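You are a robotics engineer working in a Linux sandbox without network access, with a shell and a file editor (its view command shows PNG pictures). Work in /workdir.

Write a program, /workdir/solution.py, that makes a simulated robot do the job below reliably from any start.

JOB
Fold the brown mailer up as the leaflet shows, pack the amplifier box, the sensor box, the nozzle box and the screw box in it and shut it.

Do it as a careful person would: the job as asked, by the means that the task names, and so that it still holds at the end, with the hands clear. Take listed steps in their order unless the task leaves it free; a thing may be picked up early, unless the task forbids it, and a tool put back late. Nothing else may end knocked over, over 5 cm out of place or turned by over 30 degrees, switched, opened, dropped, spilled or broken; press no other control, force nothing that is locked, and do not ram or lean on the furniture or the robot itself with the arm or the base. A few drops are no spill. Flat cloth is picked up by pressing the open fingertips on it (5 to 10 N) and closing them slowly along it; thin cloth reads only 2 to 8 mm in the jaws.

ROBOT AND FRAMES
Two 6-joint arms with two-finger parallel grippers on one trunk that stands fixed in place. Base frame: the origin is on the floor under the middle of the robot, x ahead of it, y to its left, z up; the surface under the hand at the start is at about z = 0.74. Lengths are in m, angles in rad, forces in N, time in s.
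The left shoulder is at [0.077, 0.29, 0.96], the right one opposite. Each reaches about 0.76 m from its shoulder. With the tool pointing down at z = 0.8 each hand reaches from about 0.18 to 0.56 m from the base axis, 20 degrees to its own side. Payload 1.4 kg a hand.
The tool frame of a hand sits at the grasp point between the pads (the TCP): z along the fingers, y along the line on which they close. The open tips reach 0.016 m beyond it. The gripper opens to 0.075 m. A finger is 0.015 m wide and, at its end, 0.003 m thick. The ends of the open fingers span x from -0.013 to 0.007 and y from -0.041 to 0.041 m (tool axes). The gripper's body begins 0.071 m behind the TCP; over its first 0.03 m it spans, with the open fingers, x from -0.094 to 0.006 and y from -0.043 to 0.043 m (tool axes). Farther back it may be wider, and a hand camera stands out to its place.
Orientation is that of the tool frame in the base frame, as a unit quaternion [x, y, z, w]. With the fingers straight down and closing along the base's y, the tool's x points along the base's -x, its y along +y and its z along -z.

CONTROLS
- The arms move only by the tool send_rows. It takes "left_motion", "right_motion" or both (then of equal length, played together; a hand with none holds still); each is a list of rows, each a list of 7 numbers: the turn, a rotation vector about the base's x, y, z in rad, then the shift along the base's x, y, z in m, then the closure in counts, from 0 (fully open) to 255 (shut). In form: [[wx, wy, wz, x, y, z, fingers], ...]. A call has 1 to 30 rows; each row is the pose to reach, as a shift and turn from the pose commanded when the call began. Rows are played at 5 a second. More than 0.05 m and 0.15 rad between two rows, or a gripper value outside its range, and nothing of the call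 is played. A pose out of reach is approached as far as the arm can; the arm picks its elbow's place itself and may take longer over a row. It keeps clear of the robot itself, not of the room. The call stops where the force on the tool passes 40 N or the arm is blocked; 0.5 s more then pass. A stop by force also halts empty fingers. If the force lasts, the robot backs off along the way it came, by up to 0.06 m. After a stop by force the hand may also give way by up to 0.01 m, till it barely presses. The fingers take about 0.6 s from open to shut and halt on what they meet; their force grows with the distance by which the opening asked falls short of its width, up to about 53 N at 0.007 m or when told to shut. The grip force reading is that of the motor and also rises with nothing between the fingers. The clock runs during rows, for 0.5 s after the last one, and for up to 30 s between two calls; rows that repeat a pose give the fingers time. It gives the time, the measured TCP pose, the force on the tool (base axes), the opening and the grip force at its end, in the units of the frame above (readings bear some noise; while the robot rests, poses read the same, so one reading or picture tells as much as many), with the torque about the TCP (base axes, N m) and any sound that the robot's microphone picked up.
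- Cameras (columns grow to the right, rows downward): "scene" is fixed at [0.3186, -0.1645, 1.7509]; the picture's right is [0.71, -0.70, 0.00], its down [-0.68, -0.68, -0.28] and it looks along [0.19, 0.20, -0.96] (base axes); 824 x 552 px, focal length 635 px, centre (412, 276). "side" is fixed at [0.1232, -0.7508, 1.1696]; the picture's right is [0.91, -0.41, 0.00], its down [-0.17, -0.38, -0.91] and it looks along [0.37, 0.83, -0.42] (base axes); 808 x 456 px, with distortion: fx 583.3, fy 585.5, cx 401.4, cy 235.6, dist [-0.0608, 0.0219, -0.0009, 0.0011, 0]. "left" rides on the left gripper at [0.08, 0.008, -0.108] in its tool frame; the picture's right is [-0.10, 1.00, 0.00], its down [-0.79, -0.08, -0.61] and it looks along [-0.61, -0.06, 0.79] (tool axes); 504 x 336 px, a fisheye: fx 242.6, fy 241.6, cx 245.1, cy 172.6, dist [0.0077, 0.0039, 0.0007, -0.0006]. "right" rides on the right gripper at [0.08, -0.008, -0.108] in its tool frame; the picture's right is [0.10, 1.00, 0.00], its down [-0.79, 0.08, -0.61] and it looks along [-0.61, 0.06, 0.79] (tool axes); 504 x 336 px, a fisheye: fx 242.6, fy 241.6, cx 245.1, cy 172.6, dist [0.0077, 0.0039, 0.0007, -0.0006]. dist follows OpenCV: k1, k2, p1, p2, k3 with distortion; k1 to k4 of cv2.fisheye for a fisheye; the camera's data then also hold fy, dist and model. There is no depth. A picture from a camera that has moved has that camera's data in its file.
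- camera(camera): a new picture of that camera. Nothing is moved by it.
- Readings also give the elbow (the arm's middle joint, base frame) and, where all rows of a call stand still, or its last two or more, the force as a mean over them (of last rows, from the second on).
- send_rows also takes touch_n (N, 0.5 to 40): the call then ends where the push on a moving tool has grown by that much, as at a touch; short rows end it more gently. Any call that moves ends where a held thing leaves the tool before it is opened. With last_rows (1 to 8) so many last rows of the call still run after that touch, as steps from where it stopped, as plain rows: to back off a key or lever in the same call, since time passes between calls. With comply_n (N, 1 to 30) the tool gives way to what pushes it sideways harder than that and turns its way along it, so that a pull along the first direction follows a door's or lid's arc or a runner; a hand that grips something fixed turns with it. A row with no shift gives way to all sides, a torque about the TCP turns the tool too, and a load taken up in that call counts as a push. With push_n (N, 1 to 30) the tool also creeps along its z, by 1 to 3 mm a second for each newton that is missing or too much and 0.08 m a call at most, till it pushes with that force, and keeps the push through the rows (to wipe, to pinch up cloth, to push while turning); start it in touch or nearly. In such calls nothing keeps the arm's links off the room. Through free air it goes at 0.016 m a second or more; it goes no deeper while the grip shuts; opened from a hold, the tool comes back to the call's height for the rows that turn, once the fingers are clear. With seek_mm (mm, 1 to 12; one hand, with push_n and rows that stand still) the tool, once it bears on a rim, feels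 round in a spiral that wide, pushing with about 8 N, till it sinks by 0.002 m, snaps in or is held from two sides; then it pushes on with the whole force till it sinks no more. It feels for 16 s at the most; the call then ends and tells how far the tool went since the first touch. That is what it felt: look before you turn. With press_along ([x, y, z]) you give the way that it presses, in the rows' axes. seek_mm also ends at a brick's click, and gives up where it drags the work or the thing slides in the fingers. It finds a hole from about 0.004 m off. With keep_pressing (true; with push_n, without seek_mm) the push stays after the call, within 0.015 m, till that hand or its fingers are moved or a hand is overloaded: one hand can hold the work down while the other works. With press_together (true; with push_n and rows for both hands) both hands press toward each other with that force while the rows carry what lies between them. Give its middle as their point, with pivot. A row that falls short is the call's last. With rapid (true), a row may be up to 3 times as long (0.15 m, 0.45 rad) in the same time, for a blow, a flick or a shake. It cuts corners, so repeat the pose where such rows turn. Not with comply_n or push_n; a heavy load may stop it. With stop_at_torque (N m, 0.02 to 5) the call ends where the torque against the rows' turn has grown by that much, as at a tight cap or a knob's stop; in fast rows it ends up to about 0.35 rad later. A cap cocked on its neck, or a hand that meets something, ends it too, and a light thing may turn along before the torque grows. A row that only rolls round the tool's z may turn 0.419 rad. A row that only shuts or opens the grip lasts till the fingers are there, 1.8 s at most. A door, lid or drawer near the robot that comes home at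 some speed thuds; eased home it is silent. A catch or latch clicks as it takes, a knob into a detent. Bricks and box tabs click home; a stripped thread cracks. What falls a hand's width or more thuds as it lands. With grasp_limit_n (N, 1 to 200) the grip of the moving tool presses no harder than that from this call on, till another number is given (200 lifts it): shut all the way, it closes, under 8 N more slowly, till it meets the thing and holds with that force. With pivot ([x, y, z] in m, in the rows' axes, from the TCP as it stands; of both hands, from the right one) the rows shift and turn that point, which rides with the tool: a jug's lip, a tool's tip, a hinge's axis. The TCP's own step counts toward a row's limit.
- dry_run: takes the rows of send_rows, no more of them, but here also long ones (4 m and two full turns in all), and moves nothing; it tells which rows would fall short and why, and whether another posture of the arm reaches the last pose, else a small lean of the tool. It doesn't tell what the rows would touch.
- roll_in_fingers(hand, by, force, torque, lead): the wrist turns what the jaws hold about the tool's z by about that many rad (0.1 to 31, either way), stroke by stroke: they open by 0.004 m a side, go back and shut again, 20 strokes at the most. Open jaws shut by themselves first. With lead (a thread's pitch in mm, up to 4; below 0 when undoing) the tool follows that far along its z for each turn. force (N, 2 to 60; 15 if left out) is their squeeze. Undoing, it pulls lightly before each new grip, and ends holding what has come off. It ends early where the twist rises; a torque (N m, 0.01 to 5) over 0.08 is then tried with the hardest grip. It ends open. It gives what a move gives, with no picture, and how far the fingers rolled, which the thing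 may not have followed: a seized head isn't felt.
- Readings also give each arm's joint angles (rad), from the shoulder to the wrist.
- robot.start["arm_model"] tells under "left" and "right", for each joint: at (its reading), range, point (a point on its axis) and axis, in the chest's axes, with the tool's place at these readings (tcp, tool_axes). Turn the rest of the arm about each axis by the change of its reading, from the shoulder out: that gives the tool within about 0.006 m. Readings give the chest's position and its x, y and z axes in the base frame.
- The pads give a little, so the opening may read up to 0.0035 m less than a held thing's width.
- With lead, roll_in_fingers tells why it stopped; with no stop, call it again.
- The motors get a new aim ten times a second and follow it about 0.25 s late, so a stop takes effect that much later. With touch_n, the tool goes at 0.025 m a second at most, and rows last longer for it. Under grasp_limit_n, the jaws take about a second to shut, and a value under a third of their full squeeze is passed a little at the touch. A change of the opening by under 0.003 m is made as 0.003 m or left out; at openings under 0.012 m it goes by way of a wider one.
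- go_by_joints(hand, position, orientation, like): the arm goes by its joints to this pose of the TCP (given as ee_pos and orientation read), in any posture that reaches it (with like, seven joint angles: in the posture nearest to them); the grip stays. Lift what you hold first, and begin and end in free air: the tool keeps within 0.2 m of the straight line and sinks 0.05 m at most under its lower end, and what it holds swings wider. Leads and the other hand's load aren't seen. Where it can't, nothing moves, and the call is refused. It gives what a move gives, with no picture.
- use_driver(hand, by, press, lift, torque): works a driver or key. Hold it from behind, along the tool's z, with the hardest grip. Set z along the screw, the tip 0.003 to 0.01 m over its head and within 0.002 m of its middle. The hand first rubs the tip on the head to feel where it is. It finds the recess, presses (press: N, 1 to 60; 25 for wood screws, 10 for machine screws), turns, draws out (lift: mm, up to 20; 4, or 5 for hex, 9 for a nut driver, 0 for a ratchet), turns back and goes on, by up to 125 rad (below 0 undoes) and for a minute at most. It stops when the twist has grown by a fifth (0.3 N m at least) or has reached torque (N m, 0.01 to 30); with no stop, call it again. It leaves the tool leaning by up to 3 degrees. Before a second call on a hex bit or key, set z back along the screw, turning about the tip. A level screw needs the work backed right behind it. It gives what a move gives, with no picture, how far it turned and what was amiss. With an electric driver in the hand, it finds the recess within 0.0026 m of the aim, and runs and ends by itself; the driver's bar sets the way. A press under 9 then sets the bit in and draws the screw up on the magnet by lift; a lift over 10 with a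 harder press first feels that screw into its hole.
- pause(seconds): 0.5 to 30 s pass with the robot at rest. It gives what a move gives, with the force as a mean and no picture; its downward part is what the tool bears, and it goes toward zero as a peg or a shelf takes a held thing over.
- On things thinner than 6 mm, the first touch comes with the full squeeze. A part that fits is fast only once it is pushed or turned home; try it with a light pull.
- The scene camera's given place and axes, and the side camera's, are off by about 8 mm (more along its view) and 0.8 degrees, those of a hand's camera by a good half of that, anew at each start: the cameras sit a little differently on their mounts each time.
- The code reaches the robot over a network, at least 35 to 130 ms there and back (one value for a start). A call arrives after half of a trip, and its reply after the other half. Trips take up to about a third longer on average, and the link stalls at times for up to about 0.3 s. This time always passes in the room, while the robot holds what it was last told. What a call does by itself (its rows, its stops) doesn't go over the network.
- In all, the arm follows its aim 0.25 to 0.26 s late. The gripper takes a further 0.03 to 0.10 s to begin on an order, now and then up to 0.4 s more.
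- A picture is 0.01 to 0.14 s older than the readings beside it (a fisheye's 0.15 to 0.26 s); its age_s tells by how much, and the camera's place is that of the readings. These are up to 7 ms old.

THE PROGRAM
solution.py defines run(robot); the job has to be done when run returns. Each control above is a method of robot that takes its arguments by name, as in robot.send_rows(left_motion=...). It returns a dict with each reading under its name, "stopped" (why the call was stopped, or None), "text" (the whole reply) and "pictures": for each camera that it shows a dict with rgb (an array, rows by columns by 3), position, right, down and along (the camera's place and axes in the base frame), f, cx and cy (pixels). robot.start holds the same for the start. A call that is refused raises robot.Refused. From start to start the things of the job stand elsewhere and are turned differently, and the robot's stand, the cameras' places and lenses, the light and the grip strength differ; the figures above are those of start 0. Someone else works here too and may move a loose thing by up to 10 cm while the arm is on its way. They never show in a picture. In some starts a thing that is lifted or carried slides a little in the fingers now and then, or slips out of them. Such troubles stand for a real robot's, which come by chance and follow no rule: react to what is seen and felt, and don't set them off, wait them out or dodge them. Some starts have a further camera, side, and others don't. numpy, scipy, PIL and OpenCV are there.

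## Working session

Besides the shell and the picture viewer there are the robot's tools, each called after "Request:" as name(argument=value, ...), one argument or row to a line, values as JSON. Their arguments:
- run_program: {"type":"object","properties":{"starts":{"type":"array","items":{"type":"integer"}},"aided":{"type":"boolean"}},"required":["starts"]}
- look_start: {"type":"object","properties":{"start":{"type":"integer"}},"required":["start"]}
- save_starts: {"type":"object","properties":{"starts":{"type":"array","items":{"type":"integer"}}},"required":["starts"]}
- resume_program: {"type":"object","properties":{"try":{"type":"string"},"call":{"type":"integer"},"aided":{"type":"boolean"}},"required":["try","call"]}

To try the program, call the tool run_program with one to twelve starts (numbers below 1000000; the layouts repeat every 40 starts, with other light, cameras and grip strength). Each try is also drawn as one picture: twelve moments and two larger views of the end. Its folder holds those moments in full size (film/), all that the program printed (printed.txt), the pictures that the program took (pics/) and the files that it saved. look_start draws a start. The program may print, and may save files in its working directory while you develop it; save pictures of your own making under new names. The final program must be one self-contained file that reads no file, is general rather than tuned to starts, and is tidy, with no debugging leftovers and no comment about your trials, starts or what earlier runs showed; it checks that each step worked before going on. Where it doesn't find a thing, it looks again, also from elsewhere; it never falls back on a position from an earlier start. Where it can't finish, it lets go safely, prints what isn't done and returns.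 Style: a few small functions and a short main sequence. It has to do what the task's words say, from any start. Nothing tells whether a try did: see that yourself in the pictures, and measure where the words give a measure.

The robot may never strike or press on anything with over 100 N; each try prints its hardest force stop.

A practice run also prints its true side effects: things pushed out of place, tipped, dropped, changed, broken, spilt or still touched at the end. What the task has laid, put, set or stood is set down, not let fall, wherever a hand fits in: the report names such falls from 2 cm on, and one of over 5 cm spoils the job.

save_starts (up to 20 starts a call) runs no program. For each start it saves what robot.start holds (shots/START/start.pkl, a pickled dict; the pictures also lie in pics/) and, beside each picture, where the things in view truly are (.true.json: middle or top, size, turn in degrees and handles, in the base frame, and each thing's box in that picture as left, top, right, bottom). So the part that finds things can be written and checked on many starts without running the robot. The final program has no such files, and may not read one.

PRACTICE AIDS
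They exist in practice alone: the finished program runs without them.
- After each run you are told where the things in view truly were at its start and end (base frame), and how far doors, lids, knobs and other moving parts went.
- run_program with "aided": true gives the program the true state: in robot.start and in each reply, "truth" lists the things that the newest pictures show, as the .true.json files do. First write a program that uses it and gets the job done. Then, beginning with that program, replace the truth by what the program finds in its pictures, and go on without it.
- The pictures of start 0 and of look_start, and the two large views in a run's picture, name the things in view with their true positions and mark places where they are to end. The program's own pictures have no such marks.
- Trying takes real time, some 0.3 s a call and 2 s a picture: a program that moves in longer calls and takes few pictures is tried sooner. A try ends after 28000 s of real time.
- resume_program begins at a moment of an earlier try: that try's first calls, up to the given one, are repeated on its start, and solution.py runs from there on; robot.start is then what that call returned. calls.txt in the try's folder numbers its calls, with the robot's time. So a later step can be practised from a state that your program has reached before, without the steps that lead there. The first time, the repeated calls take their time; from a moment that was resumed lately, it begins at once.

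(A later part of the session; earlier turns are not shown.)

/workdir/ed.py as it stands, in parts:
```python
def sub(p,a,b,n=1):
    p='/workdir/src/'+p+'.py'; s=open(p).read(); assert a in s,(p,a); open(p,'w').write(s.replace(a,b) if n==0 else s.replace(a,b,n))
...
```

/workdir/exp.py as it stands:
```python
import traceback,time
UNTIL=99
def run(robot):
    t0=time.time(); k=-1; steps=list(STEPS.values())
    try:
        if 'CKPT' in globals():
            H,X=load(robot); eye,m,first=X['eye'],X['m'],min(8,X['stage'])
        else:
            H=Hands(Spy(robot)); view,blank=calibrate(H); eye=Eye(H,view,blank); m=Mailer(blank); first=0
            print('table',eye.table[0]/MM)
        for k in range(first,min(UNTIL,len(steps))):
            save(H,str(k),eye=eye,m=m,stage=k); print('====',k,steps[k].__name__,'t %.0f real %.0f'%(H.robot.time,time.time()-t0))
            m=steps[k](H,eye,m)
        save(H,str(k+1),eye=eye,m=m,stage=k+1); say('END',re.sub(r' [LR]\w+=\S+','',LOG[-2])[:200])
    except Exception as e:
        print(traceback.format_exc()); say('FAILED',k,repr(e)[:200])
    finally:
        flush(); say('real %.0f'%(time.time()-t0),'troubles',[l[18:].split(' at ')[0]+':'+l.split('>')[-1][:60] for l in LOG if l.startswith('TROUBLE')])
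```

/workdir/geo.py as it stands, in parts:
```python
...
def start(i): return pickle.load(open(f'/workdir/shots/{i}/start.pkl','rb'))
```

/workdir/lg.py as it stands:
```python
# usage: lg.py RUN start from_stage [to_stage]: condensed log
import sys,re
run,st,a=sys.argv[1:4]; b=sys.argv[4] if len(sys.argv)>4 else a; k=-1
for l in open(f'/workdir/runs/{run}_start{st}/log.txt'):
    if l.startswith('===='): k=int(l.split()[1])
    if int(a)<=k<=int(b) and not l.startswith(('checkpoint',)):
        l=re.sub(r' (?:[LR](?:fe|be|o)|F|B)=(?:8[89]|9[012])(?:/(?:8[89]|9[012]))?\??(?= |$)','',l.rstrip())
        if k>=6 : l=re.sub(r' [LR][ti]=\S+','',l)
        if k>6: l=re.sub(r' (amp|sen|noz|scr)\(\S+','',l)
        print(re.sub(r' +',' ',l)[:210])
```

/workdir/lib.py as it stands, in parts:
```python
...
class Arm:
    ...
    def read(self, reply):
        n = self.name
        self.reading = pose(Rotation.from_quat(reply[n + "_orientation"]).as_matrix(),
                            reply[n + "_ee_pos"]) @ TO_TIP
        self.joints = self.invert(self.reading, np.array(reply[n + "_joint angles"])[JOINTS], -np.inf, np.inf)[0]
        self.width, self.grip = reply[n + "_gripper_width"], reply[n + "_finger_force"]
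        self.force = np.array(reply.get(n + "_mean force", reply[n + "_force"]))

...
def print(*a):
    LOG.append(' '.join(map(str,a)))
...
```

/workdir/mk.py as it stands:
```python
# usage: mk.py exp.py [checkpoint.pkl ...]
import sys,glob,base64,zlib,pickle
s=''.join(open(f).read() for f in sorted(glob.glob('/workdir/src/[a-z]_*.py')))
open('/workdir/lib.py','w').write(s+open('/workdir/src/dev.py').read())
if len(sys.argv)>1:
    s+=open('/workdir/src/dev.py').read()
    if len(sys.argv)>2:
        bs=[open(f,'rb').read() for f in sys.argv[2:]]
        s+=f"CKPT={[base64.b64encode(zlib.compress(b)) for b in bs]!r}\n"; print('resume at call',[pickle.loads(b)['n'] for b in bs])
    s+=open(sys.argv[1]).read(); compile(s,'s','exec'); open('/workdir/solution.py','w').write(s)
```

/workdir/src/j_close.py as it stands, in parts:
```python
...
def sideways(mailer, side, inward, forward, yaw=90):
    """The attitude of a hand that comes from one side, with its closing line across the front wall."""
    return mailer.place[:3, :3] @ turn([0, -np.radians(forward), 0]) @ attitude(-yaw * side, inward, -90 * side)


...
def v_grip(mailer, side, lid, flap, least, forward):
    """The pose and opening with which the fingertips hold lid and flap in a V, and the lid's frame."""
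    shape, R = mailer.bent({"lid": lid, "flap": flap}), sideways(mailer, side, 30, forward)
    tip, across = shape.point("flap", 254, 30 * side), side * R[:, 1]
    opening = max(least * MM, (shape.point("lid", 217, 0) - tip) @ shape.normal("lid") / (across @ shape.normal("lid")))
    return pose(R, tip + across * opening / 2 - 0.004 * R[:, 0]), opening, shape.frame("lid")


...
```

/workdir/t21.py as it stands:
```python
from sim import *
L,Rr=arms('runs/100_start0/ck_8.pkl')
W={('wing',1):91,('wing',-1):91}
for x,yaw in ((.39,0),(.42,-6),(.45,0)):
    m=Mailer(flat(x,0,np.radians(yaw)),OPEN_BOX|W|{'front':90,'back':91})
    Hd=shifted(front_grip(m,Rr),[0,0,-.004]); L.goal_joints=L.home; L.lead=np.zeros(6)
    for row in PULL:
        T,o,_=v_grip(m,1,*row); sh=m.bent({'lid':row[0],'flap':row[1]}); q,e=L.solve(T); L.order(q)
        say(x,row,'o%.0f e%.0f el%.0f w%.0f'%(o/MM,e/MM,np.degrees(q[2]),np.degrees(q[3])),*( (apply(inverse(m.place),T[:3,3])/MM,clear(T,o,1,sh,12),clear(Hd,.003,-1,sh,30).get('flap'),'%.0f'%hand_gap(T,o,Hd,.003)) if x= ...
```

```bash
cd /workdir; python3 - <<'E'
from ed import *
sub('j_close','sideways(mailer, side, 30, forward)\n    tip','sideways(mailer, side, np.interp(lid, [0, 22], [42, 30]), forward)\n    tip')
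E
python3 mk.py exp.py; python3 t21.py; cd runs/101_start15/pics; python3 ../../../mont.py 3 600 101_scene.png 106_left.png 111_right.png; cp v/m.png /workdir/v/m.png 2>/dev/null; cd /workdir; sed -n 1,16p src/d_calib.py
```

```text
0.39 (-22, 25, 60, 15) o60 e0 el72 w42 [117.8  27.  204.9] {'flap': '-2f-0'} None 44
0.39 (-20, 52, 72, 12) o72 e0 el73 w44 [102.9  27.  200.7] {'flap': '-1f-0'} None 39
0.39 (-14, 72, 72, 6) o72 e0 el74 w47 [ 81.2  27.  188.6] {'flap': '0f-0'} None 40
0.39 (-8, 90, 72, -2) o72 e0 el71 w53 [ 65.3  27.  171.1] {'flap': '0f-0'} 23body 41
0.39 (0, 105, 54, -9) o54 e0 el72 w56 [ 42.3  27.  154.1] {'flap': '0f-0'} 13body 43
0.39 (11, 121, 0, -10) o37 e0 el75 w56 [ 21.5  26.8 137.2] {'lid': '0f+0', 'flap': '0f-0'} 13body 34
0.39 (22, 136, 0, -6) o32 e0 el80 w52 [ 13.6  26.5 122.4] {'lid': '1f+0', 'flap': '0f-0'} 12body 26
0.42 (-22, 25, 60, 15) o60 e0 el47 w57
0.42 (-20, 52, 72, 12) o72 e0 el50 w58
0.42 (-14, 72, 72, 6) o72 e0 el51 w62
0.42 (-8, 90, 72, -2) o72 e0 el44 w70
0.42 (0, 105, 54, -9) o54 e0 el45 w74
0.42 (11, 121, 0, -10) o37 e0 el52 w71
0.42 (22, 136, 0, -6) o32 e0 el62 w64
0.45 (-22, 25, 60, 15) o60 e0 el39 w57
0.45 (-20, 52, 72, 12) o72 e0 el42 w58
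0.45 (-14, 72, 72, 6) o72 e0 el44 w61
0.45 (-8, 90, 72, -2) o72 e0 el35 w71
0.45 (0, 105, 54, -9) o54 e0 el37 w74
0.45 (11, 121, 0, -10) o37 e0 el44 w72
0.45 (22, 136, 0, -6) o32 e0 el54 w65
# ---------------------------------------------------------------- calibration

APEX = np.array([0.0045, 0.0025, 0.0])
ERROR_SIZES = np.repeat([0.008, 0.012, 0.045, 0.003, 0.014, 0.005, 0.001], [1, 2, 3, 3, 2, 3, 3])
# The hand's yaw, lean and its bearing, then its place from the blank's middle in mm.
LOOKS = [(75, 50, -90, 20, 260, 130), (60, 60, -90, -50, 240, 110), (85, 55, -60, -10, 180, 90),
         (70, 55, -60, -120, 60, 90), (50, 25, -30, -60, -80, 140), (55, 20, 0, 60, -60, 90),
         (75, 5, 90, 100, -60, 80), (-45, 20, 0, -110, -80, 140), (-90, 25, 0, 30, 120, 110),
         (-90, 25, -150, -10, 130, 100), (-45, 55, -90, 30, 110, 180), (-40, 20, -30, 80, 140, 90),
         (-30, 10, 60, 100, 190, 180), (-65, 50, -30, -80, 240, 170)]


def rest_pose(arm):
    return pose(attitude(), [0.16, 0.5 * arm.side, 0.95])
```

View /workdir/v/m.png

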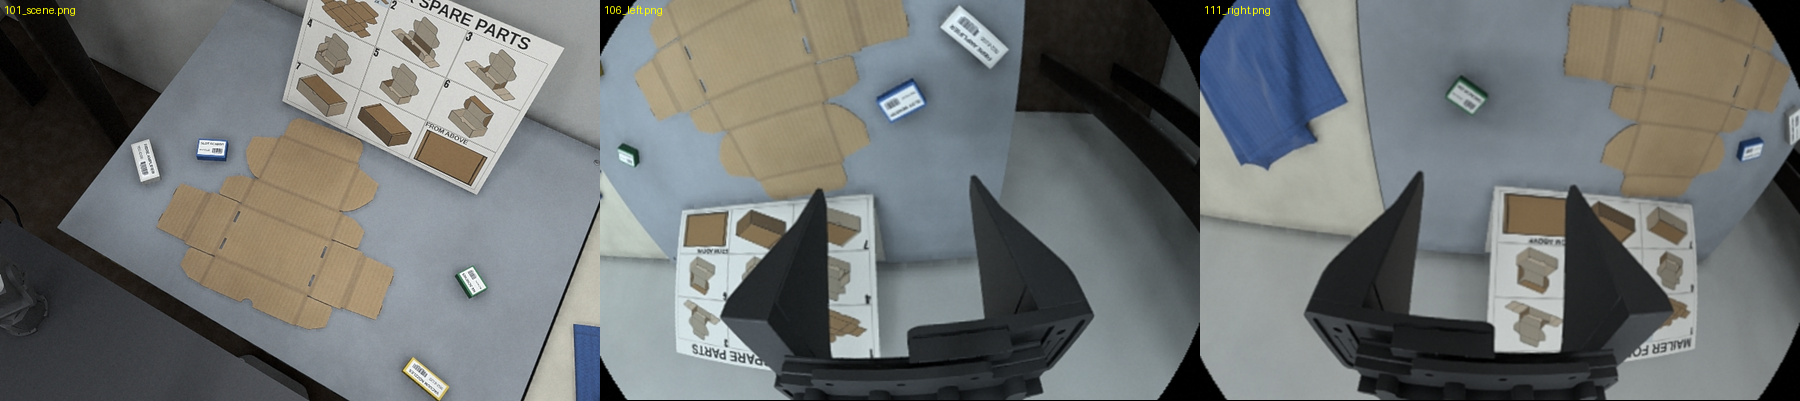

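```bash
cd /workdir; grep -n "def plan" -A12 src/c_vision.py; sed -n 1,163p src/i_pack.py
```

```text
39:    def plan(self, image, xs, ys, z=TABLE):
40-        """The picture as seen from straight above, on a level plane: rows are x, columns y."""
41-        x, y = np.meshgrid(xs, ys, indexing="ij")
42-        pixels = (self.project(np.stack([x, y, np.full_like(x, z)], -1)) - 0.5).astype(np.float32)
43-        return cv2.remap(image, pixels[..., 0], pixels[..., 1], cv2.INTER_LINEAR)
44-
45-
46-def nudge(T, x):
47-    return pose(turn(x[:3]) @ T[:3, :3], T[:3, 3] + x[3:])
48-
49-
50-# ---------------------------------------------------------------- the flat blank
51-


# ---------------------------------------------------------------- the small boxes

# For each box: how it is turned in the hand, the hand's lean, and its way in as u, v and height in mm.
# On its way the sensor box pushes the amplifier box aside.
SLOTS = {"amplifier": (0, 28, [(0, 34, 18), (2, 34, 0)]),
         "sensor": (90, 36, [(10, -23, 18), (10, -23, 3), (12, -12, 3), (12, -1, 3), (27, -2, 2), (27, -2, 0)]),
         "nozzle": (0, 28, [(2, -51, 18), (2, -47, 0)]),
         "screw": (90, 19, [(-14, 0, 24), (-19, 0, 0)])}
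GRIP_HEIGHT = 3


def by_joints(arm, T, start=None):
    """Waypoints for a long way through free air, on which no joint winds up against its stop."""
    first, last = arm.solve(arm.goal if start is None else start)[0], arm.solve(T, arm.home)[0]
    ends = [arm.forward(q) for q in (first, last)]
    shares = np.linspace(0, 1, 2 + int(np.abs(last - first).max() / 0.3))[1:-1]
    return [pose(arm.forward(first + t * (last - first))[:3, :3], between(*ends, t)[:3, 3]) for t in shares] + [T]


def reaches(arm, T, margin):
    near = np.linalg.norm(apply(T, [-0.044, 0, -0.18]) - arm.points[1]) < 0.57 - 0.15 * margin
    return near and all(reach_margin(arm, above(T, height)) > margin for height in (0, 80))


def hold(turned_by, lean):
    """A hand's pose in a box's frame."""
    return at(turned(np.eye(4), turned_by), 0, 0, GRIP_HEIGHT, 0, lean, 0)


def span(name, turned_by):
    return MM * SIZES[name][turned_by % 180 == 0]


def packing_holds(name):
    turned_by, lean, _ = SLOTS[name]
    return [(turned_by + flip, lean) for flip in (0, 180)]


def any_holds(name):
    turns = [SLOTS[name][0] + by for by in (0, 180, 90, 270) if span(name, SLOTS[name][0] + by) < 0.06]
    return [(turned_by, lean) for lean in (28, 10, 45, 56) for turned_by in turns]


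def grips(hands, box, holds, skews=(0,), margins=(0.15,)):
    """The arms that reach a box with one of these holds, the nearer one first. A box that is
    taken askew turns straight between the fingers."""
    arms = sorted(hands.both, key=lambda arm: -arm.side * box[1, 3])
    for skew, margin, arm, held in product(skews, margins, arms, holds):
        if reaches(arm, turned(box, skew) @ hold(*held), margin):
            yield arm, held, turned(box, skew) @ hold(*held)


def holds(arm, width):
    return arm.opening == SHUT and abs(arm.width - width) < 0.005


def take_box(hands, eye, arm, name, box, grip, width):
    """Pick a box up, if it is still there when the hand arrives."""
    hands.travel({arm: [(arm.goal, min(OPEN, width + 0.03))] + by_joints(arm, above(grip, 80)) + [above(grip, 45)]})
    score, seen = find_box(eye.view(arm), name, box[:2, 3] - 0.02, box[:2, 3] + 0.02)
    print('   hand sees', name, '%.2f' % score, (seen[:2, 3] - box[:2, 3]) / MM)
    check(score > 0.45 and gap(seen, box)[0] < 0.014, "the box has been moved")
    grip = shifted(grip, 0.35 * (seen - box)[:3, 3])
    hands.move({arm: [above(grip, 30), above(grip, 20), above(grip, 10), above(grip, 4), grip]})
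    hands.move({arm: [SHUT, grip, grip, grip]}, grasp_limit_n=22)
    check(holds(arm, width), "the fingers have missed the box")
    hands.move({arm: [above(grip, 80)]}, carrying=True)


def put_box(hands, arm, width, way, via):
    """Carry a box to the beginning of a way down, follow that and let go."""
    for T in (*via, above(way[0], 62)):
        hands.travel({arm: by_joints(arm, T)}, carrying=True)
        check(holds(arm, width), "the box has slipped out")
    hands.move({arm: [above(way[0], 25)]}, speed=0.1, carrying=True)
    hands.move({arm: [*way, 1.5 * DOWN]}, speed=0.045, carrying=True)
    arm.opening = arm.width - 0.002
    hands.move({arm: [width + 0.005, (way[-1], SLACK), above(way[-1], 14), above(way[-1], 85)]}, grasp_limit_n=200)


def straight_down(T):
    return [above(T, 18), T]


def move_box(hands, eye, arm, name, box, grip, width, way, via=()):
    """Take a box and put it down elsewhere. If the way is barred, it goes back to where it was."""
    try:
        take_box(hands, eye, arm, name, box, grip, width)
        put_box(hands, arm, width, way, via)
    finally:
        if holds(arm, width):
            put_box(hands, arm, width, straight_down(grip), [at_least(arm.goal, 0.09), *via])
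    for T in via:
        hands.travel({arm: [T]})


def outline(place, corners):
    return apply(place, np.c_[corners, np.zeros(len(corners))])[:, :2]


def rectangle(place, first, last, half):
    return outline(place, MM * np.array([(first, half), (last, half), (last, -half), (first, -half)]))


def busy_zones(blank, sideways, upright):
    """The parts of the table over which the mailer or the hands pass while it is folded."""
    zones = [outline(pose(between(blank, sideways, t)[:3, :3], between(blank, sideways, min(1, t + ahead))[:3, 3]), OUTLINE)
             for t in np.linspace(0, 1, 10) for ahead in (0, 0.3)]
    zones += [rectangle(between(sideways, upright, t), -90, 90, 220) for t in np.linspace(0, 1, 5)]
    zones += [rectangle(sideways, -200, 340, 55), rectangle(shifted(sideways, [0.055, 0, 0]), -255, 0, 75)]
    return zones + [rectangle(upright, -70, 70, 320), rectangle(upright, 0, 300, 150)]


def room(zones, point):
    return -max(within(zone, point) for zone in zones)


def radius(name):
    return MM * np.hypot(*SIZES[name]) / 2


def parking_places(eye, zones, name, boxes):
    """Spots on the table that are clear of the zones and of the other boxes, the best first."""
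    low, high = eye.table
    middle = flat(high[0], (low[1] + high[1]) / 2, 0)
    zones = zones + [rectangle(middle, -20, 300, 200)]
    spots = []
    for spot in product(np.arange(low[0] + 0.06, high[0] + 0.1, 0.02), np.arange(low[1] + 0.055, high[1] - 0.05, 0.02)):
        free = min([room(zones, np.array(spot))] + [np.linalg.norm(box[:2, 3] - spot) - radius(other) - 0.01
                                                   for other, box in boxes.items() if other != name]) - radius(name)
        if free > -0.02:
            spots.append((0.05 * np.linalg.norm(boxes[name][:2, 3] - spot) - min(free, 0.02), spot))
    return [spot for _, spot in sorted(spots)]


def set_aside(hands, eye, name, box, spots):
    """Move a box to the first of these spots that the hand reaches and from where it can be packed."""
    options = list(islice(grips(hands, box, any_holds(name), (0, 15, -15, 30, -30), (0.12, 0.05)), 4))
    for spot, (arm, held, grip), yaw in product(spots, options, (0, 40, -40)):
        goal = flat(*spot, np.radians(yaw - held[0]))
        if (arm.side * spot[1] > -0.15 and reaches(arm, goal @ hold(*held), 0.12)
                and any(grips(hands, goal, packing_holds(name), margins=(0.2,)))):
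            print('park', name, arm.name, np.array(spot) / MM)
            return attempt(hands, move_box, eye, arm, name, box, grip, span(name, held[0]), straight_down(goal @ hold(*held)))
    raise Failed(f"there is no place for the {name} box")


def in_the_way(hands, zones, boxes):
    return [name for name, box in boxes.items() if room(zones, box[:2, 3]) < radius(name)
            or not any(grips(hands, box, packing_holds(name)))]


def stow(hands, eye, mailer, name, box):
    """Put a box in its place in the mailer, or first to where the hand can take it as it has to."""
    for arm, held, grip in grips(hands, box, packing_holds(name), (0, 15, -15), (0.15, 0.06)):
        way = [at(mailer.place, u, v, CARD / MM + GRIP_HEIGHT + height, 0, held[1], 0) for u, v, height in SLOTS[name][2]]
        via = pose(way[0][:3, :3], apply(mailer.place, [-0.015, 0.23 * arm.side, 0.1]))
        return attempt(hands, move_box, eye, arm, name, box, grip, span(name, held[0]), way, [via])
    boxes = eye.boxes(list(SLOTS)[list(SLOTS).index(name):]) | {name: box}
    set_aside(hands, eye, name, box, parking_places(eye, [rectangle(mailer.place, -100, 300, 170)], name, boxes))
    return False
```

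```bash
cd /workdir; for s in 13 16; do python3 lg.py 101 $s 4 5 | grep -v "keep" | grep -vE "^ (left|right) tip .* w (39|40|41)\.[0-9] g" | sed -E 's/lid=\S+ ?//; s/flap=\S+ ?//' | cut -c1-175 | head -56; done
```

```text
==== 4 turn_ears_in t 554 real 1452
[249] SEE q0.98 [464.7 -6.7] 0.8 err [ 1.7 -1.7] -0.2 F=97/97? B=94/96? Lfe=-45/-44? Rfe=-43/-44? Lbe=-23/-45? Rbe=-48/-45?
[264] SEE q0.98 [463.4 -6.7] 0.8 err [ 1.4 -1.7] -0.2 F=82/81? B=82/81? Rfe=-45/-43? Rbe=-47/-45?
[279] SEE q0.98 [463.4 -6.7] 1.1 err [ 1.4 -0.7] 0.1 F=82/80? B=82/82? Rfe=90/93? Rbe=90/86?
==== 5 roll_sides t 750 real 1696
[294] lifted: Rfe=93? Ro=10 Rt=6 Ri=20 Rbe=86? | ([0.461, -0.008, 0.741], 0.0, 0)
[298] tucked: Rt=97 Ri=63 F=86 | ([0.461, -0.009, 0.741], 0.0, 0)
 left tip [-2.4 24.5 0.8] goal [ 2. 26.3 4. ] F [-2. 3.7 19.8] w 59.4 g 0.0 rot 0.8
 right tip [ -6.3 -100.5 27.5] goal [ 4.1 -87.5 40. ] F [0.4 1.5 1.5] w 42.9 g 1.6 rot 3.0
 STOP 299 send_rows stopped in row 3 (left hand): the force on the tool passed its limit at 40
TROUBLE <function roll_side at 0x7f155a05d8a0> Stopped('stopped in row 3 (left hand): the force on the tool passed its limit at 40 N (the readings are from after the stop); th
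[300] trouble: Rt=90 Ri=51 F=86 | ([0.456, -0.019, 0.741], 0.0, 0)
[308] SEE q0.97 [423.6 -17.5] -2.0 err [ 1.6 -0.5] 0.0 F=90/86? Ro=48/50? Rt=53/52? Ri=20/32?
[315] tucked: Rt=84 Ri=82 F=84 Lt=1 | ([0.423, -0.018, 0.741], -2.0, 0)
 left tip [-4.6 25.1 1.1] goal [ 0.6 24.6 4. ] F [-0.8 3.2 19.5] w 59.2 g 0.0 rot 0.9
 right tip [ -13.2 -103. 25.7] goal [ 0.6 -89.2 40. ] F [-0.8 0.7 2.3] w 43.1 g 1.8 rot 4.0
 STOP 316 send_rows stopped in row 4 (left hand): the force on the tool passed its limit at 40
TROUBLE <function roll_side at 0x7f155a05d8a0> Stopped('stopped in row 4 (left hand): the force on the tool passed its limit at 40 N (the readings are from after the stop); th
[317] trouble: Rt=83 Ri=65 F=84 Lt=1? | ([0.417, -0.026, 0.741], -2.0, 0)
[325] SEE q0.95 [390.7 -23.8] -4.3 err [0.7 0.2] -0.3 F=85/84? B=86/88? Rfe=90/87? Ro=49/50? Rt=50/52 Ri=20/41?
[332] tucked: Rfe=114 Rt=41 Ri=78 F=86 Lo=1 Lt=1? | ([0.39, -0.024, 0.741], -4.0, 0)
 left tip [-4.1 24.7 1.2] goal [ 0.8 24.2 4. ] F [-0.5 4.8 20.6] w 58.5 g 0.1 rot 0.9
 right tip [-12.4 -85.1 44.4] goal [ 0.2 -89.6 40. ] F [-7.6 -3.2 13.5] w 42.5 g 2.0 rot 3.7
[335] pinched: Rt=71 Ri=110 F=87 Lo=1 Lt=1? B=87 | ([0.394, -0.025, 0.741], -1.0, 0)
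[337] pressed 23: Rt=69 Ri=110 F=87 Lo=1 Lt=1? B=87 | ([0.394, -0.025, 0.741], -1.0, 0)
 right tip [ 29.3 -92.5 14.5] goal [ 33.4 -91.1 15. ] F [-3.6 -1.8 20.6] w 11.2 g 7.0 rot 1.7
[339] pressed 31: Rt=70 Ri=108 F=87 Lo=1 Lt=1? B=87 | ([0.394, -0.025, 0.741], -1.0, 0)
 right tip [ 25.2 -95.1 9.7] goal [ 33.4 -91.1 15. ] F [-3.1 -0.6 27.6] w 12.1 g 1.6 rot 2.2
[341] pressed 35: Rt=69 Ri=110 F=86 Lo=1 Lt=1? B=86 | ([0.394, -0.025, 0.741], -1.0, 0)
 right tip [ 23.8 -95.8 7.1] goal [ 33.4 -91.1 15. ] F [-2.4 0.7 32.2] w 11.0 g 8.9 rot 2.3
[343] pressed 34: Rt=70 Ri=108 F=86 Lo=1 Lt=1? B=86 | ([0.394, -0.025, 0.741], -1.0, 0)
 right tip [ 23.4 -95.6 5.7] goal [ 33.4 -91.1 15. ] F [-3.4 0.2 36.7] w 12.8 g 0.6 rot 2.5
 STOP 344 send_rows stopped in row 1 (right hand): the force on the tool passed its limit at 45
[345] pressed 30: Rt=70 Ri=110 F=86 Lt=1? B=86 | ([0.397, -0.025, 0.742], -2.0, 1)
TROUBLE <function roll_side at 0x7f155a05d8a0> Failed('the tabs have not clicked in')
[348] trouble: Ro=52 Rt=50 Ri=65 F=86? Lt=1 Li=1 B=86? | ([0.394, -0.024, 0.741], -1.0, 0)
[356] SEE q0.96 [396.1 -25.7] -1.2 err [ 2.1 -1.7] -0.2 F=90/86? B=86/86? Ro=52/52? Rt=45/50? Ri=20/65?
[363] tucked: Rfe=119 Ro=87 Rt=32 Ri=84 F=87 Lt=1? Li=1? B=86 | ([0.395, -0.025, 0.741], -1.0, 0)
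 left tip [-2.9 23.6 1.6] goal [ 1.2 23.3 4. ] F [ 0.5 3. 19.3] w 58.7 g 0.1 rot 0.7
 right tip [-14.3 -85.5 47.1] goal [ 0.7 -90.5 40. ] F [-11.6 -4.5 18.4] w 42.5 g 1.2 rot 4.2
 STOP 365 send_rows stopped in row 5 (right hand): the held thing left the tool; the commanded
[367] pinched: Rt=58 Ri=122 Lt=1? Li=1? B=85 | ([0.409, -0.023, 0.741], 1.0, 0)
 TXT 368 ['heard: click, click']
[369] pressed 23: Rt=89 Ri=91 Lt=1? Li=1? B=87 | ([0.409, -0.023, 0.741], 1.0, 0)
 right tip [ 25.6 -92.7 13.1] goal [ 25.5 -94.1 15. ] F [ 0. -0.6 15.5] w 11.0 g 4.9 rot 1.1
[375] SEE q0.98 [406.1 -21.9] 1.1 err [1.1 0.1] 0.1 Rt=90/87? Ri=90/92?
[381] SEE q0.97 [465.4 -14. ] 5.3 err [1.4 0. ] 0.3 Rt=90/87? Ri=90/92?
[390] lifted: Rt=87 Ri=92 Lo=11 Lt=18 Li=5 | ([0.464, -0.013, 0.741], 5.0, 0)
[394] tucked: Rt=87 Ri=92 F=85 Lt=95 Li=66 | ([0.464, -0.013, 0.741], 6.0, 0)
 left tip [-4.3 99.9 30.2] goal [ 2.3 88.7 40. ] F [-3.7 0.9 3.6] w 42.5 g 1.5 rot 2.4
 right tip [ -3.9 -25.6 1.5] goal [ 1. -25.1 4. ] F [ 1.3 -3.9 20.2] w 58.7 g 0.0 rot 0.9
[397] pinched: Rt=87 Ri=92 F=85? Lt=70 Li=111 | ([0.464, -0.012, 0.741], 5.0, 0)
[399] pressed 23: Rt=87 Ri=92 F=85? Lt=69 Li=110 | ([0.464, -0.011, 0.741], 5.0, 0)
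 left tip [40.9 89.5 14.1] goal [42.6 87.1 15. ] F [-2.8 1.4 19.6] w 10.6 g 4.6 rot 0.9
 TXT 400 ['heard: click, click']
[401] pressed 31: Rt=87 Ri=92 F=85? Lt=91 Li=89 | ([0.464, -0.011, 0.741], 5.0, 0)
==== 4 turn_ears_in t 456 real 1354
[215] SEE q0.95 [400. 0.] -1.1 err [4. 0.] -0.1 F=97/95? B=96/93? Lfe=-40/-38? Rfe=-40/-38? Lbe=-44/-45? Rbe=-48/-45?
[230] SEE q0.96 [398.7 0. ] -1.1 err [3.7 0. ] -0.1 F=80/80? B=82/81? Rfe=-40/-38? Lbe=89/-45? Rbe=-47/-44?
[245] SEE q0.96 [397.4 0.5] -1.1 err [3.4 0.5] -0.1 F=80/80? B=82/79? Lbe=87/87?
==== 5 roll_sides t 666 real 1606
[260] lifted: Lbe=87 Ro=6 Ri=5 Rt=15 | ([0.392, -0.002, 0.741], -3.0, 0)
[264] tucked: F=79 Lbe=87 Rfe=94 Ri=18 Rt=76 | ([0.392, -0.002, 0.741], -3.0, 0)
 left tip [-8.6 26. 0.3] goal [ 4.5 26.8 4. ] F [-1.4 2.5 20.7] w 59.5 g 0.1 rot 2.5
 right tip [ 1.7 -89.9 56.5] goal [ 8.3 -86.9 40. ] F [-9.6 -6.9 23.6] w 42.0 g 0.0 rot 1.9
[266] tucked: F=76 Lbe=87 Rfe=98 Ri=21 Rt=73 | ([0.392, -0.002, 0.741], -3.0, 0)
 left tip [-10. 25.3 0.6] goal [ 4.5 26.8 4. ] F [ 1. 1.8 18.7] w 64.8 g 0.0 rot 2.6
 right tip [ 1.6 -88.7 56.9] goal [ 8.3 -86.9 40. ] F [-11. -8.7 23.5] w 42.7 g 0.0 rot 1.6
TROUBLE <function roll_side at 0x7fac8b0918a0> Failed('the inner wall does not go in')
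[267] trouble: F=76 Lbe=87 Rfe=98 Ri=21 Rt=73 | ([0.392, -0.002, 0.741], -3.0, 0)
 left tip [-10. 25.3 0.6] goal [ 4.5 26.8 4. ] F [ 1. 1.8 18.7] w 64.8 g 0.0 rot 2.6
 right tip [ 1.6 -88.7 56.9] goal [ 8.3 -86.9 40. ] F [-11. -8.7 23.5] w 42.7 g 0.0 rot 1.6
[273] SEE q0.93 [394.6 -0.1] -3.4 err [0.6 1.9] -1.4 F=80/77? Lbe=90/87? Ro=47/49? Rt=44/42? Ri=20/9?
[280] tucked: F=78 Lbe=87 B=82 Ri=94 Rt=63 | ([0.393, -0.003, 0.741], -2.0, 0)
 left tip [ 3.9 26. 0.6] goal [ 2.1 26.9 4. ] F [ 2. 2.6 16.9] w 59.8 g 0.1 rot 0.7
 right tip [-10.9 -95.6 30.8] goal [ -0.7 -86.8 40. ] F [-5.6 -2.5 5.2] w 42.7 g 2.4 rot 2.7
[283] pinched: F=80 Lbe=87 B=82 Ri=114 Rt=66 | ([0.395, -0.004, 0.741], -2.0, 0)
[285] pressed 23: F=82 Lbe=87 B=82 Ri=113 Rt=67 | ([0.395, -0.004, 0.741], -2.0, 0)
 right tip [ 36.7 -89.6 15.7] goal [ 39.3 -87.1 15. ] F [-2.4 -2.1 18.9] w 10.5 g 5.2 rot 1.2
[287] pressed 31: F=82 Lbe=87 B=82 Ri=97 Rt=74 | ([0.395, -0.004, 0.741], -2.0, 0)
 right tip [ 32.8 -89.2 9.2] goal [ 39.3 -87.1 15. ] F [-3.3 0.1 27.3] w 15.7 g 30.6 rot 0.9
[289] pressed 31: F=82 Lbe=87 B=82 Ri=110 Rt=69 | ([0.395, -0.004, 0.741], -2.0, 0)
 right tip [ 31.9 -92.4 8.1] goal [ 39.3 -87.1 15. ] F [-4.7 0.3 36.1] w 10.9 g 3.7 rot 1.8
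 STOP 290 send_rows stopped in row 5 (right hand): the force on the tool passed its limit at 42
[291] pressed 27: Lo=1 F=82 Lbe=87 B=82 Ri=108 Rt=68 | ([0.397, -0.003, 0.741], -3.0, 0)
 STOP 292 send_rows stopped in row 13 (right hand): the force on the tool passed its limit at 4
[293] pressed 23: Lo=1? F=82 Lbe=87 B=82 Ri=107 Rt=66 | ([0.4, 0.002, 0.741], -4.0, 0)
TROUBLE <function roll_side at 0x7fac8b0918a0> Failed('the tabs have not clicked in')
[296] trouble: F=82? Lbe=87? B=82? Rfe=86 Ro=52 Ri=65 Rt=43 Rbe=86? | ([0.397, 0.005, 0.741], -3.0, 0)
[304] SEE q0.94 [399.9 5.6] -4.0 err [2.9 0.6] -1.0 F=90/82? B=84/82? Rfe=90/86? Lbe=90/87? Rbe=90/86? Ro=52/52? Rt=46/43? Ri=20/65?
[311] tucked: F=82 Lbe=87 B=87 Ro=85 Ri=82 Rt=34 Rbe=121 | ([0.397, 0.004, 0.741], -3.0, 0)
 left tip [ 2.8 25.4 0.3] goal [ 3.3 25.7 4. ] F [ 1.5 1. 18.5] w 58.4 g 0.1 rot 0.7
 right tip [-10.7 -81.5 48.3] goal [ 1.3 -88. 40. ] F [-9.9 -2.4 14.4] w 42.7 g 1.7 rot 3.8
[313] tucked: F=82 Lbe=87 B=86 Ro=85 Ri=86 Rt=30 Rbe=116 | ([0.397, 0.004, 0.741], -4.0, 0)
 left tip [ 0.4 25.4 -0.1] goal [ 2.8 25.8 4. ] F [-0. 2.9 17.4] w 64.0 g 0.0 rot 0.8
 STOP 315 send_rows stopped in row 5 (right hand): the held thing left the tool; the commanded
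[317] pinched: F=83 Lbe=87 Ri=122 Rt=57 | ([0.412, 0.005, 0.741], -3.0, 0)
[319] pressed 23: F=83 Lbe=87 Ri=109 Rt=69 | ([0.412, 0.005, 0.741], -3.0, 0)
 right tip [ 32. -88.7 15.8] goal [ 28.4 -90.7 15. ] F [-1.6 -2.6 17.8] w 11.5 g 6.0 rot 1.3
[321] pressed 31: F=83 Lbe=87 Ri=110 Rt=69 | ([0.412, 0.005, 0.741], -3.0, 0)
 right tip [ 28.8 -90.2 13.2] goal [ 28.4 -90.7 15. ] F [ 0.6 0.2 24.2] w 11.5 g 0.6 rot 1.1
[323] pressed 36: F=83 Lbe=87 Ri=100 Rt=72 | ([0.412, 0.005, 0.741], -3.0, 0)
 right tip [ 26.4 -89.6 7.6] goal [ 28.4 -90.7 15. ] F [-0.2 -0.1 31.1] w 14.3 g 31.4 rot 0.7
[325] pressed 35: F=83 Lbe=87 Ri=109 Rt=69 | ([0.412, 0.005, 0.741], -3.0, 0)
 right tip [ 25.9 -90.9 7.7] goal [ 28.4 -90.7 15. ] F [-0.6 0.5 36.5] w 13.6 g 0.2 rot 0.8
[327] pressed 37: F=83 Lbe=87 Ri=109 Rt=69 | ([0.412, 0.005, 0.741], -3.0, 0)
 right tip [ 26. -91.6 8. ] goal [ 28.4 -90.7 15. ] F [-0.9 -0.2 34.5] w 10.9 g 3.5 rot 0.8
TROUBLE <function roll_side at 0x7fac8b0918a0> Failed('the tabs have not clicked in')
[330] trouble: F=83? Lbe=87? Rfe=87 Ro=52 Ri=70 Rt=37 | ([0.41, 0.005, 0.741], -3.0, 0)
[338] SEE q0.94 [413.1 6.7] -3.4 err [3.1 1.7] -0.4 F=90/83? Rfe=90/87? Lbe=90/87? Ro=52/52? Rt=45/37? Ri=20/70?
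[345] tucked: Lbe=87 B=81 Rfe=128 Ri=85 Rt=33 Rbe=97 | ([0.41, 0.005, 0.741], -3.0, 0)
 left tip [ 5.4 25.9 0.4] goal [ 3.1 25.8 4. ] F [ 1.9 2.3 16.5] w 59.8 g 0.1 rot 0.9
```

```bash
cd /workdir; cat > seat.py <<'E'
import re,sys,glob
for f in sorted(glob.glob(f'runs/{sys.argv[1]}_start*/log.txt'),key=lambda f:int(re.search(r'start(\d+)',f)[1])):
    L=open(f).read().split('\n'); out=''; side=None
    a=[i for i,l in enumerate(L) if l.startswith('==== 5')]; b=[i for i,l in enumerate(L) if l.startswith('==== 6')] or [len(L)]
    if not a: continue
    for i in range(a[0],b[0]):
        l=L[i]; m=re.match(r'\[\d+\] (tucked|pinched|pressed)',l)
        if 'click' in l and 'TXT' in l: out+=' *'*l.count('click')
        if 'STOP' in l: out+=' STOP'+('L' if 'left hand' in l else 'R')
        if l.startswith('TROUBLE'): out+=' !'
        if not m: continue
        A={k:v for k,v in re.findall(r'(\w+)=(-?\d+\??)',l)}
        if m[1]=='tucked':
            t=[x for x in L[i+1:i+3] if 'tip' in x and float(re.search(r'w ([\d.]+)',x)[1])<50]
            side='L' if t and 'left' in t[0] else 'R'
        g=lambda k:A.get(k,'-')
        s=f"{g(side+'t')}/{g(side+'i')}"
        if m[1]=='tucked': out+=f"\n   {side} T {s} F{g('F')} B{g('B')}"
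        elif m[1]=='pinched': out+=f" | P {s} F{g('F')} B{g('B')}"
        else:
            t=[x for x in L[i+1:i+3] if ('left' if side=='L' else 'right')+' tip' in x]
            out+=f" | {s} F{g('F')} B{g('B')}"+(" z%s f%.0f w%s g%.0f"%(re.search(r'tip \[.*?([-\d.]+) *\]',t[0])[1],float(re.search(r'F \[.*?([-\d.]+) *\]',t[0])[1]),re.search(r'w ([\d.]+)',t[0])[1],float(re.search(r'g ([\d.]+)',t[0])[1])) if t else '')
    print(re.search(r'start(\d+)',f)[1],out)
E
python3 seat.py 101
```

```text
1 
   R T 82/83 F82 B91 | P 69/111 F83 B91 | 69/107 F83 B91 z15.7 f19 w12.0 g13 * * | 87/93 F84 B91 z9.8 f24 w11.6 g0
   L T 93/69 F84 B91? | P 72/108 F84? B91 STOPL | 70/109 F84? B91 * * | 91/90 F89 B91 z13.6 f16 w11.6 g1
2 
   R T 77/87 F81 B90 | P 68/112 F82 B90 | 69/110 F82 B90 z15.3 f19 w11.2 g7 | 70/109 F83 B90 z11.3 f26 w11.6 g1 | 69/109 F82 B88 z6.9 f30 w10.5 g4 | 70/109 F82 B86 z5.9 f38 w13.6 g1 STOPR | 70/109 F82 B86 !
   R T 20/98 F85 B86 | P 58/121 F88 B85 STOPR * * | 81/98 F88 B87
   L T 95/66 F85 B88? | P 73/108 F85? B88 * * | 94/87 F85? B89 z13.7 f18 w10.5 g6
3 
   R T 82/80 F91 B82 STOPR | P 70/111 F91 B83 STOPR | 68/107 F91 B83 | 70/104 F91 B83 z13.7 f18 w13.3 g14 | 69/110 F91 B83 z10.1 f27 w10.4 g4 | 69/109 F91 B83 z3.7 f33 w13.0 g2 | 69/109 F91 B83 z2.9 f35 w10.8 g3 !
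   R T 30/88 F89 B86 | P 65/115 F89 B88 * * | 82/99 F89 B88 z12.5 f14 w10.4 g6
   L T 98/63 F86 B88? | P 74/106 F86? B88 * * | 93/87 F86? B89 z11.6 f17 w10.1 g6
4 
   R T 79/89 F82 B91 | P 69/111 F83 B91 * * | 86/95 F84 B91 z13.9 f17 w10.0 g4
   L T 94/68 F88? B85 | P 71/109 F88 B85? * * | 91/89 F89 B85? z14.2 f20 w11.6 g7
5 
   R T 84/79 F82 B90 | P 68/112 F84 B90 | 69/108 F84 B90 z14.9 f20 w10.9 g10 * * | 90/90 F84 B89 z8.4 f25 w11.6 g1
   L T 94/68 F88? B85 | P 72/108 F88 B85? STOPL * * | 92/88 F89 B85?
8 
   R T 89/75 F83 B91 STOPL !
   R T 53/62 F91 B82 | P 68/112 F91 B82 STOPR | 70/107 F91 B82 | 69/106 F91 B83 z15.8 f13 w12.8 g12 | 69/110 F91 B83 z13.3 f22 w10.1 g6 | 69/109 F91 B83 z7.1 f28 w12.8 g1 * * | 88/92 F91 B83 z4.2 f35 w10.5 g1
   L T 94/68 F91? B85 | P 70/110 F91 B85? STOPL | 69/109 F91? B88 | 69/110 F91 B88? z14.4 f18 w11.8 g2 * * | 90/90 F91 B88? z9.1 f24 w10.5 g1
10 
   R T 89/74 F91 B84 | P 68/112 F91 B84 STOPR | 70/106 F91 B84 | 70/108 F91 B84 z14.8 f18 w11.9 g2 | 70/110 F91 B84 z11.3 f26 w8.6 g42 * * | 92/88 F91 B88 z2. f29 w12.6 g0
   L T 96/66 F91? B85 | P 72/108 F90 B85? * * | 94/87 F90 B85? z13.2 f19 w10.4 g6
11  STOPL !
   R T 49/75 F83 B89 | P 70/111 F84 B89 | 69/109 F84 B89 z13.7 f18 w10.4 g6 * * | 90/90 F88 B88 z7. f23 w11.7 g0
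   L T 97/63 F88? B86 | P 75/106 F88? B88 * * | 94/87 F88? B89 z13. f18 w10.9 g8
13 
   R T 97/63 F86 B89 STOPL !
   R T 84/82 F84 B88 STOPL !
   R T 41/78 F86 B88 | P 71/110 F87 B87 | 69/110 F87 B87 z14.5 f21 w11.2 g7 | 70/108 F87 B87 z9.7 f28 w12.1 g2 | 69/110 F86 B86 z7.1 f32 w11.0 g9 | 70/108 F86 B86 z5.7 f37 w12.8 g1 STOPR | 70/110 F86 B86 !
   R T 32/84 F87 B86 STOPR | P 58/122 F90 B85 * * | 89/91 F89 B87 z13.1 f16 w11.0 g5
   L T 95/66 F85 B89? | P 70/111 F85? B89 | 69/110 F85? B89 z14.1 f20 w10.6 g5 * * | 91/89 F85? B89 z7.9 f25 w11.7 g1
14 
   R T 80/88 F82 B91 | P 69/111 F83 B91 * * | 88/92 F86 B91 z13.7 f18 w10.2 g2
   L T 96/64 F85 B91? | P 70/111 F85? B90 | 69/110 F85? B90 z14.7 f19 w10.5 g7 * * | 91/89 F85? B90 z9.3 f23 w11.6 g0
16 
   R T 76/18 F79 B92
   R T 73/21 F76 B92 !
   R T 63/94 F78 B82 | P 66/114 F80 B82 | 67/113 F82 B82 z15.7 f19 w10.5 g5 | 74/97 F82 B82 z9.2 f27 w15.7 g31 | 69/110 F82 B82 z8.1 f36 w10.9 g4 STOPR | 68/108 F82 B82 STOPR | 66/107 F82 B82 !
   R T 34/82 F82 B87
   R T 30/86 F82 B86 STOPR | P 57/122 F83 B91 | 69/109 F83 B91 z15.8 f18 w11.5 g6 | 69/110 F83 B91 z13.2 f24 w11.5 g1 | 72/100 F83 B91 z7.6 f31 w14.3 g31 | 69/109 F83 B91 z7.7 f36 w13.6 g0 | 69/109 F83 B91 z8. f34 w10.9 g4 !
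   R T 33/85 F91 B81 | P 60/119 F91 B81 STOPR | 61/108 F91 B81 | 69/109 F91 B82 z15.4 f12 w11.5 g1 | 71/102 F91 B82 z12.5 f23 w14.0 g27 * * | 83/96 F91 B83 z4.7 f29 w12.6 g0
   L T 95/66 F85 B89? | P 70/110 F85? B89 STOPL | 69/109 F85? B89 * * | 90/90 F85? B89 z9.6 f15 w11.5 g0
```

```bash
cd /workdir; for s in 8 11; do python3 lg.py 101 $s 5 | head -9 | sed -E 's/lid=\S+ ?//; s/flap=\S+ ?//' | cut -c1-175; done; for s in 1 2 3 4 5 14; do python3 lg.py 101 $s 4 5 | grep -E "SEE|lifted" | sed -n '3,4p' | sed -E 's/lid=\S+ ?//; s/flap=\S+ ?//' | cut -c1-150; done
```

```text
==== 5 roll_sides t 697 real 1578
[294] lifted: Lbe=87 Ri=5 Rt=17 Ro=9 Rbe=87? | ([0.407, 0.009, 0.741], -1.0, 0)
 left tip [-2.5 21.9 1.2] goal [ 1.3 23.6 4. ] F [-1.2 3.8 19.9] w 39.9 g 0.1 rot 0.6
[298] tucked: F=83 Lbe=87 Ri=75 Rt=89 | ([0.407, 0.009, 0.741], -1.0, 0)
 left tip [-6.1 21.1 1.2] goal [ 1.3 23.6 4. ] F [-2.6 3.8 19.4] w 59.2 g 0.1 rot 1.0
 right tip [ -5. -102.7 29.6] goal [ 3.8 -90.1 40. ] F [-4.4 -0.6 2.5] w 42.2 g 0.7 rot 3.1
 STOP 299 send_rows stopped in row 3 (left hand): the force on the tool passed its limit at 40
TROUBLE <function roll_side at 0x7f825041d8a0> Stopped('stopped in row 3 (left hand): the force on the tool passed its limit at 40 N (the readings are from after the stop); th
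[300] trouble: F=84 Lbe=87 Ri=61 Rt=80 Ro=87 | ([0.402, -0.003, 0.741], -1.0, 0)
==== 5 roll_sides t 689 real 1617
[287] lifted: Ro=12 Rt=12 Ri=5 Rbe=85? | ([0.406, -0.004, 0.741], -1.0, 0)
 left tip [-2.3 25. 2.3] goal [ 2.1 26. 4. ] F [-1.5 4.9 22.6] w 39.8 g 0.1 rot 0.6
 STOP 290 send_rows stopped in row 1 (left hand): the force on the tool passed its limit at 40
TROUBLE <function roll_side at 0x7fa57a9598a0> Stopped('stopped in row 1 (left hand): the force on the tool passed its limit at 40 N (the readings are from after the stop); th
[291] trouble: F=83 Rt=72 Ri=11 | ([0.407, 0.0, 0.741], 0.0, 0)
[299] SEE q0.95 [401.5 16.5] -6.4 err [ 1.5 -0.5] -0.4 F=84/83? Ro=49/49? Rt=45/39? Ri=20/7?
[306] tucked: Rfe=96 F=83 Ro=85 Rt=49 Ri=75 | ([0.4, 0.017, 0.741], -6.0, 0)
 left tip [-5.7 24.1 2.3] goal [ 1.8 23.6 4. ] F [-2. 5.2 21.8] w 59.3 g 0.1 rot 1.4
[266] SEE q0.96 [403.2 -2.2] 1.8 err [3.2 0.8] -0.2 F=82/80? B=81/81? Rbe=90/86?
[281] lifted: Rbe=86? Ro=11 Rt=7 Ri=17 | ([0.399, -0.005, 0.741], 1.0, 0)
[259] SEE q0.99 [409.8 -2.6] -1.0 err [-0.2 -2.6] 0.0 F=80/80? B=79/80? Lfe=90/95? Lbe=90/87? Rbe=90/85?
[274] lifted: Ri=9 Rt=10 Lfe=95 Ro=11 Rbe=85? Lbe=87 | ([0.409, -0.002, 0.741], -2.0, 0)
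[249] SEE q0.98 [402. 0.7] 0.3 err [ 2. -0.3] 0.3 F=82/81? B=82/80? Lbe=90/87? Rbe=88/86?
[264] lifted: Ri=7 Rt=11 Ro=12 Rbe=86? Lbe=87 | ([0.397, -0.001, 0.741], -1.0, 0)
[249] SEE q0.96 [414.5 0.7] 0.3 err [3.5 0.7] 0.3 F=82/80? B=82/81? Rfe=90/93? Rbe=90/87?
[264] lifted: Rfe=93? Rt=4 Ri=20 Ro=11 Rbe=87? | ([0.411, -0.003, 0.741], 0.0, 0)
[240] SEE q0.96 [416.3 -1.4] 0.8 err [ 1.3 -0.4] -0.2 F=82/80? B=80/80? Lbe=90/87? Rbe=90/86?
[255] lifted: Lbe=87 Ri=14 Rt=6 Ro=11 Rbe=86? | ([0.414, -0.003, 0.741], 0.0, 0)
[264] SEE q0.96 [403.3 0.4] -1.8 err [ 0.3 -0.6] 0.2 F=81/80? B=79/78? Lfe=90/93? Lbe=90/86?
[279] lifted: Lfe=93 Lbe=86 Ro=6 Rt=17 Ri=5 | ([0.402, -0.002, 0.741], -2.0, 0)
```

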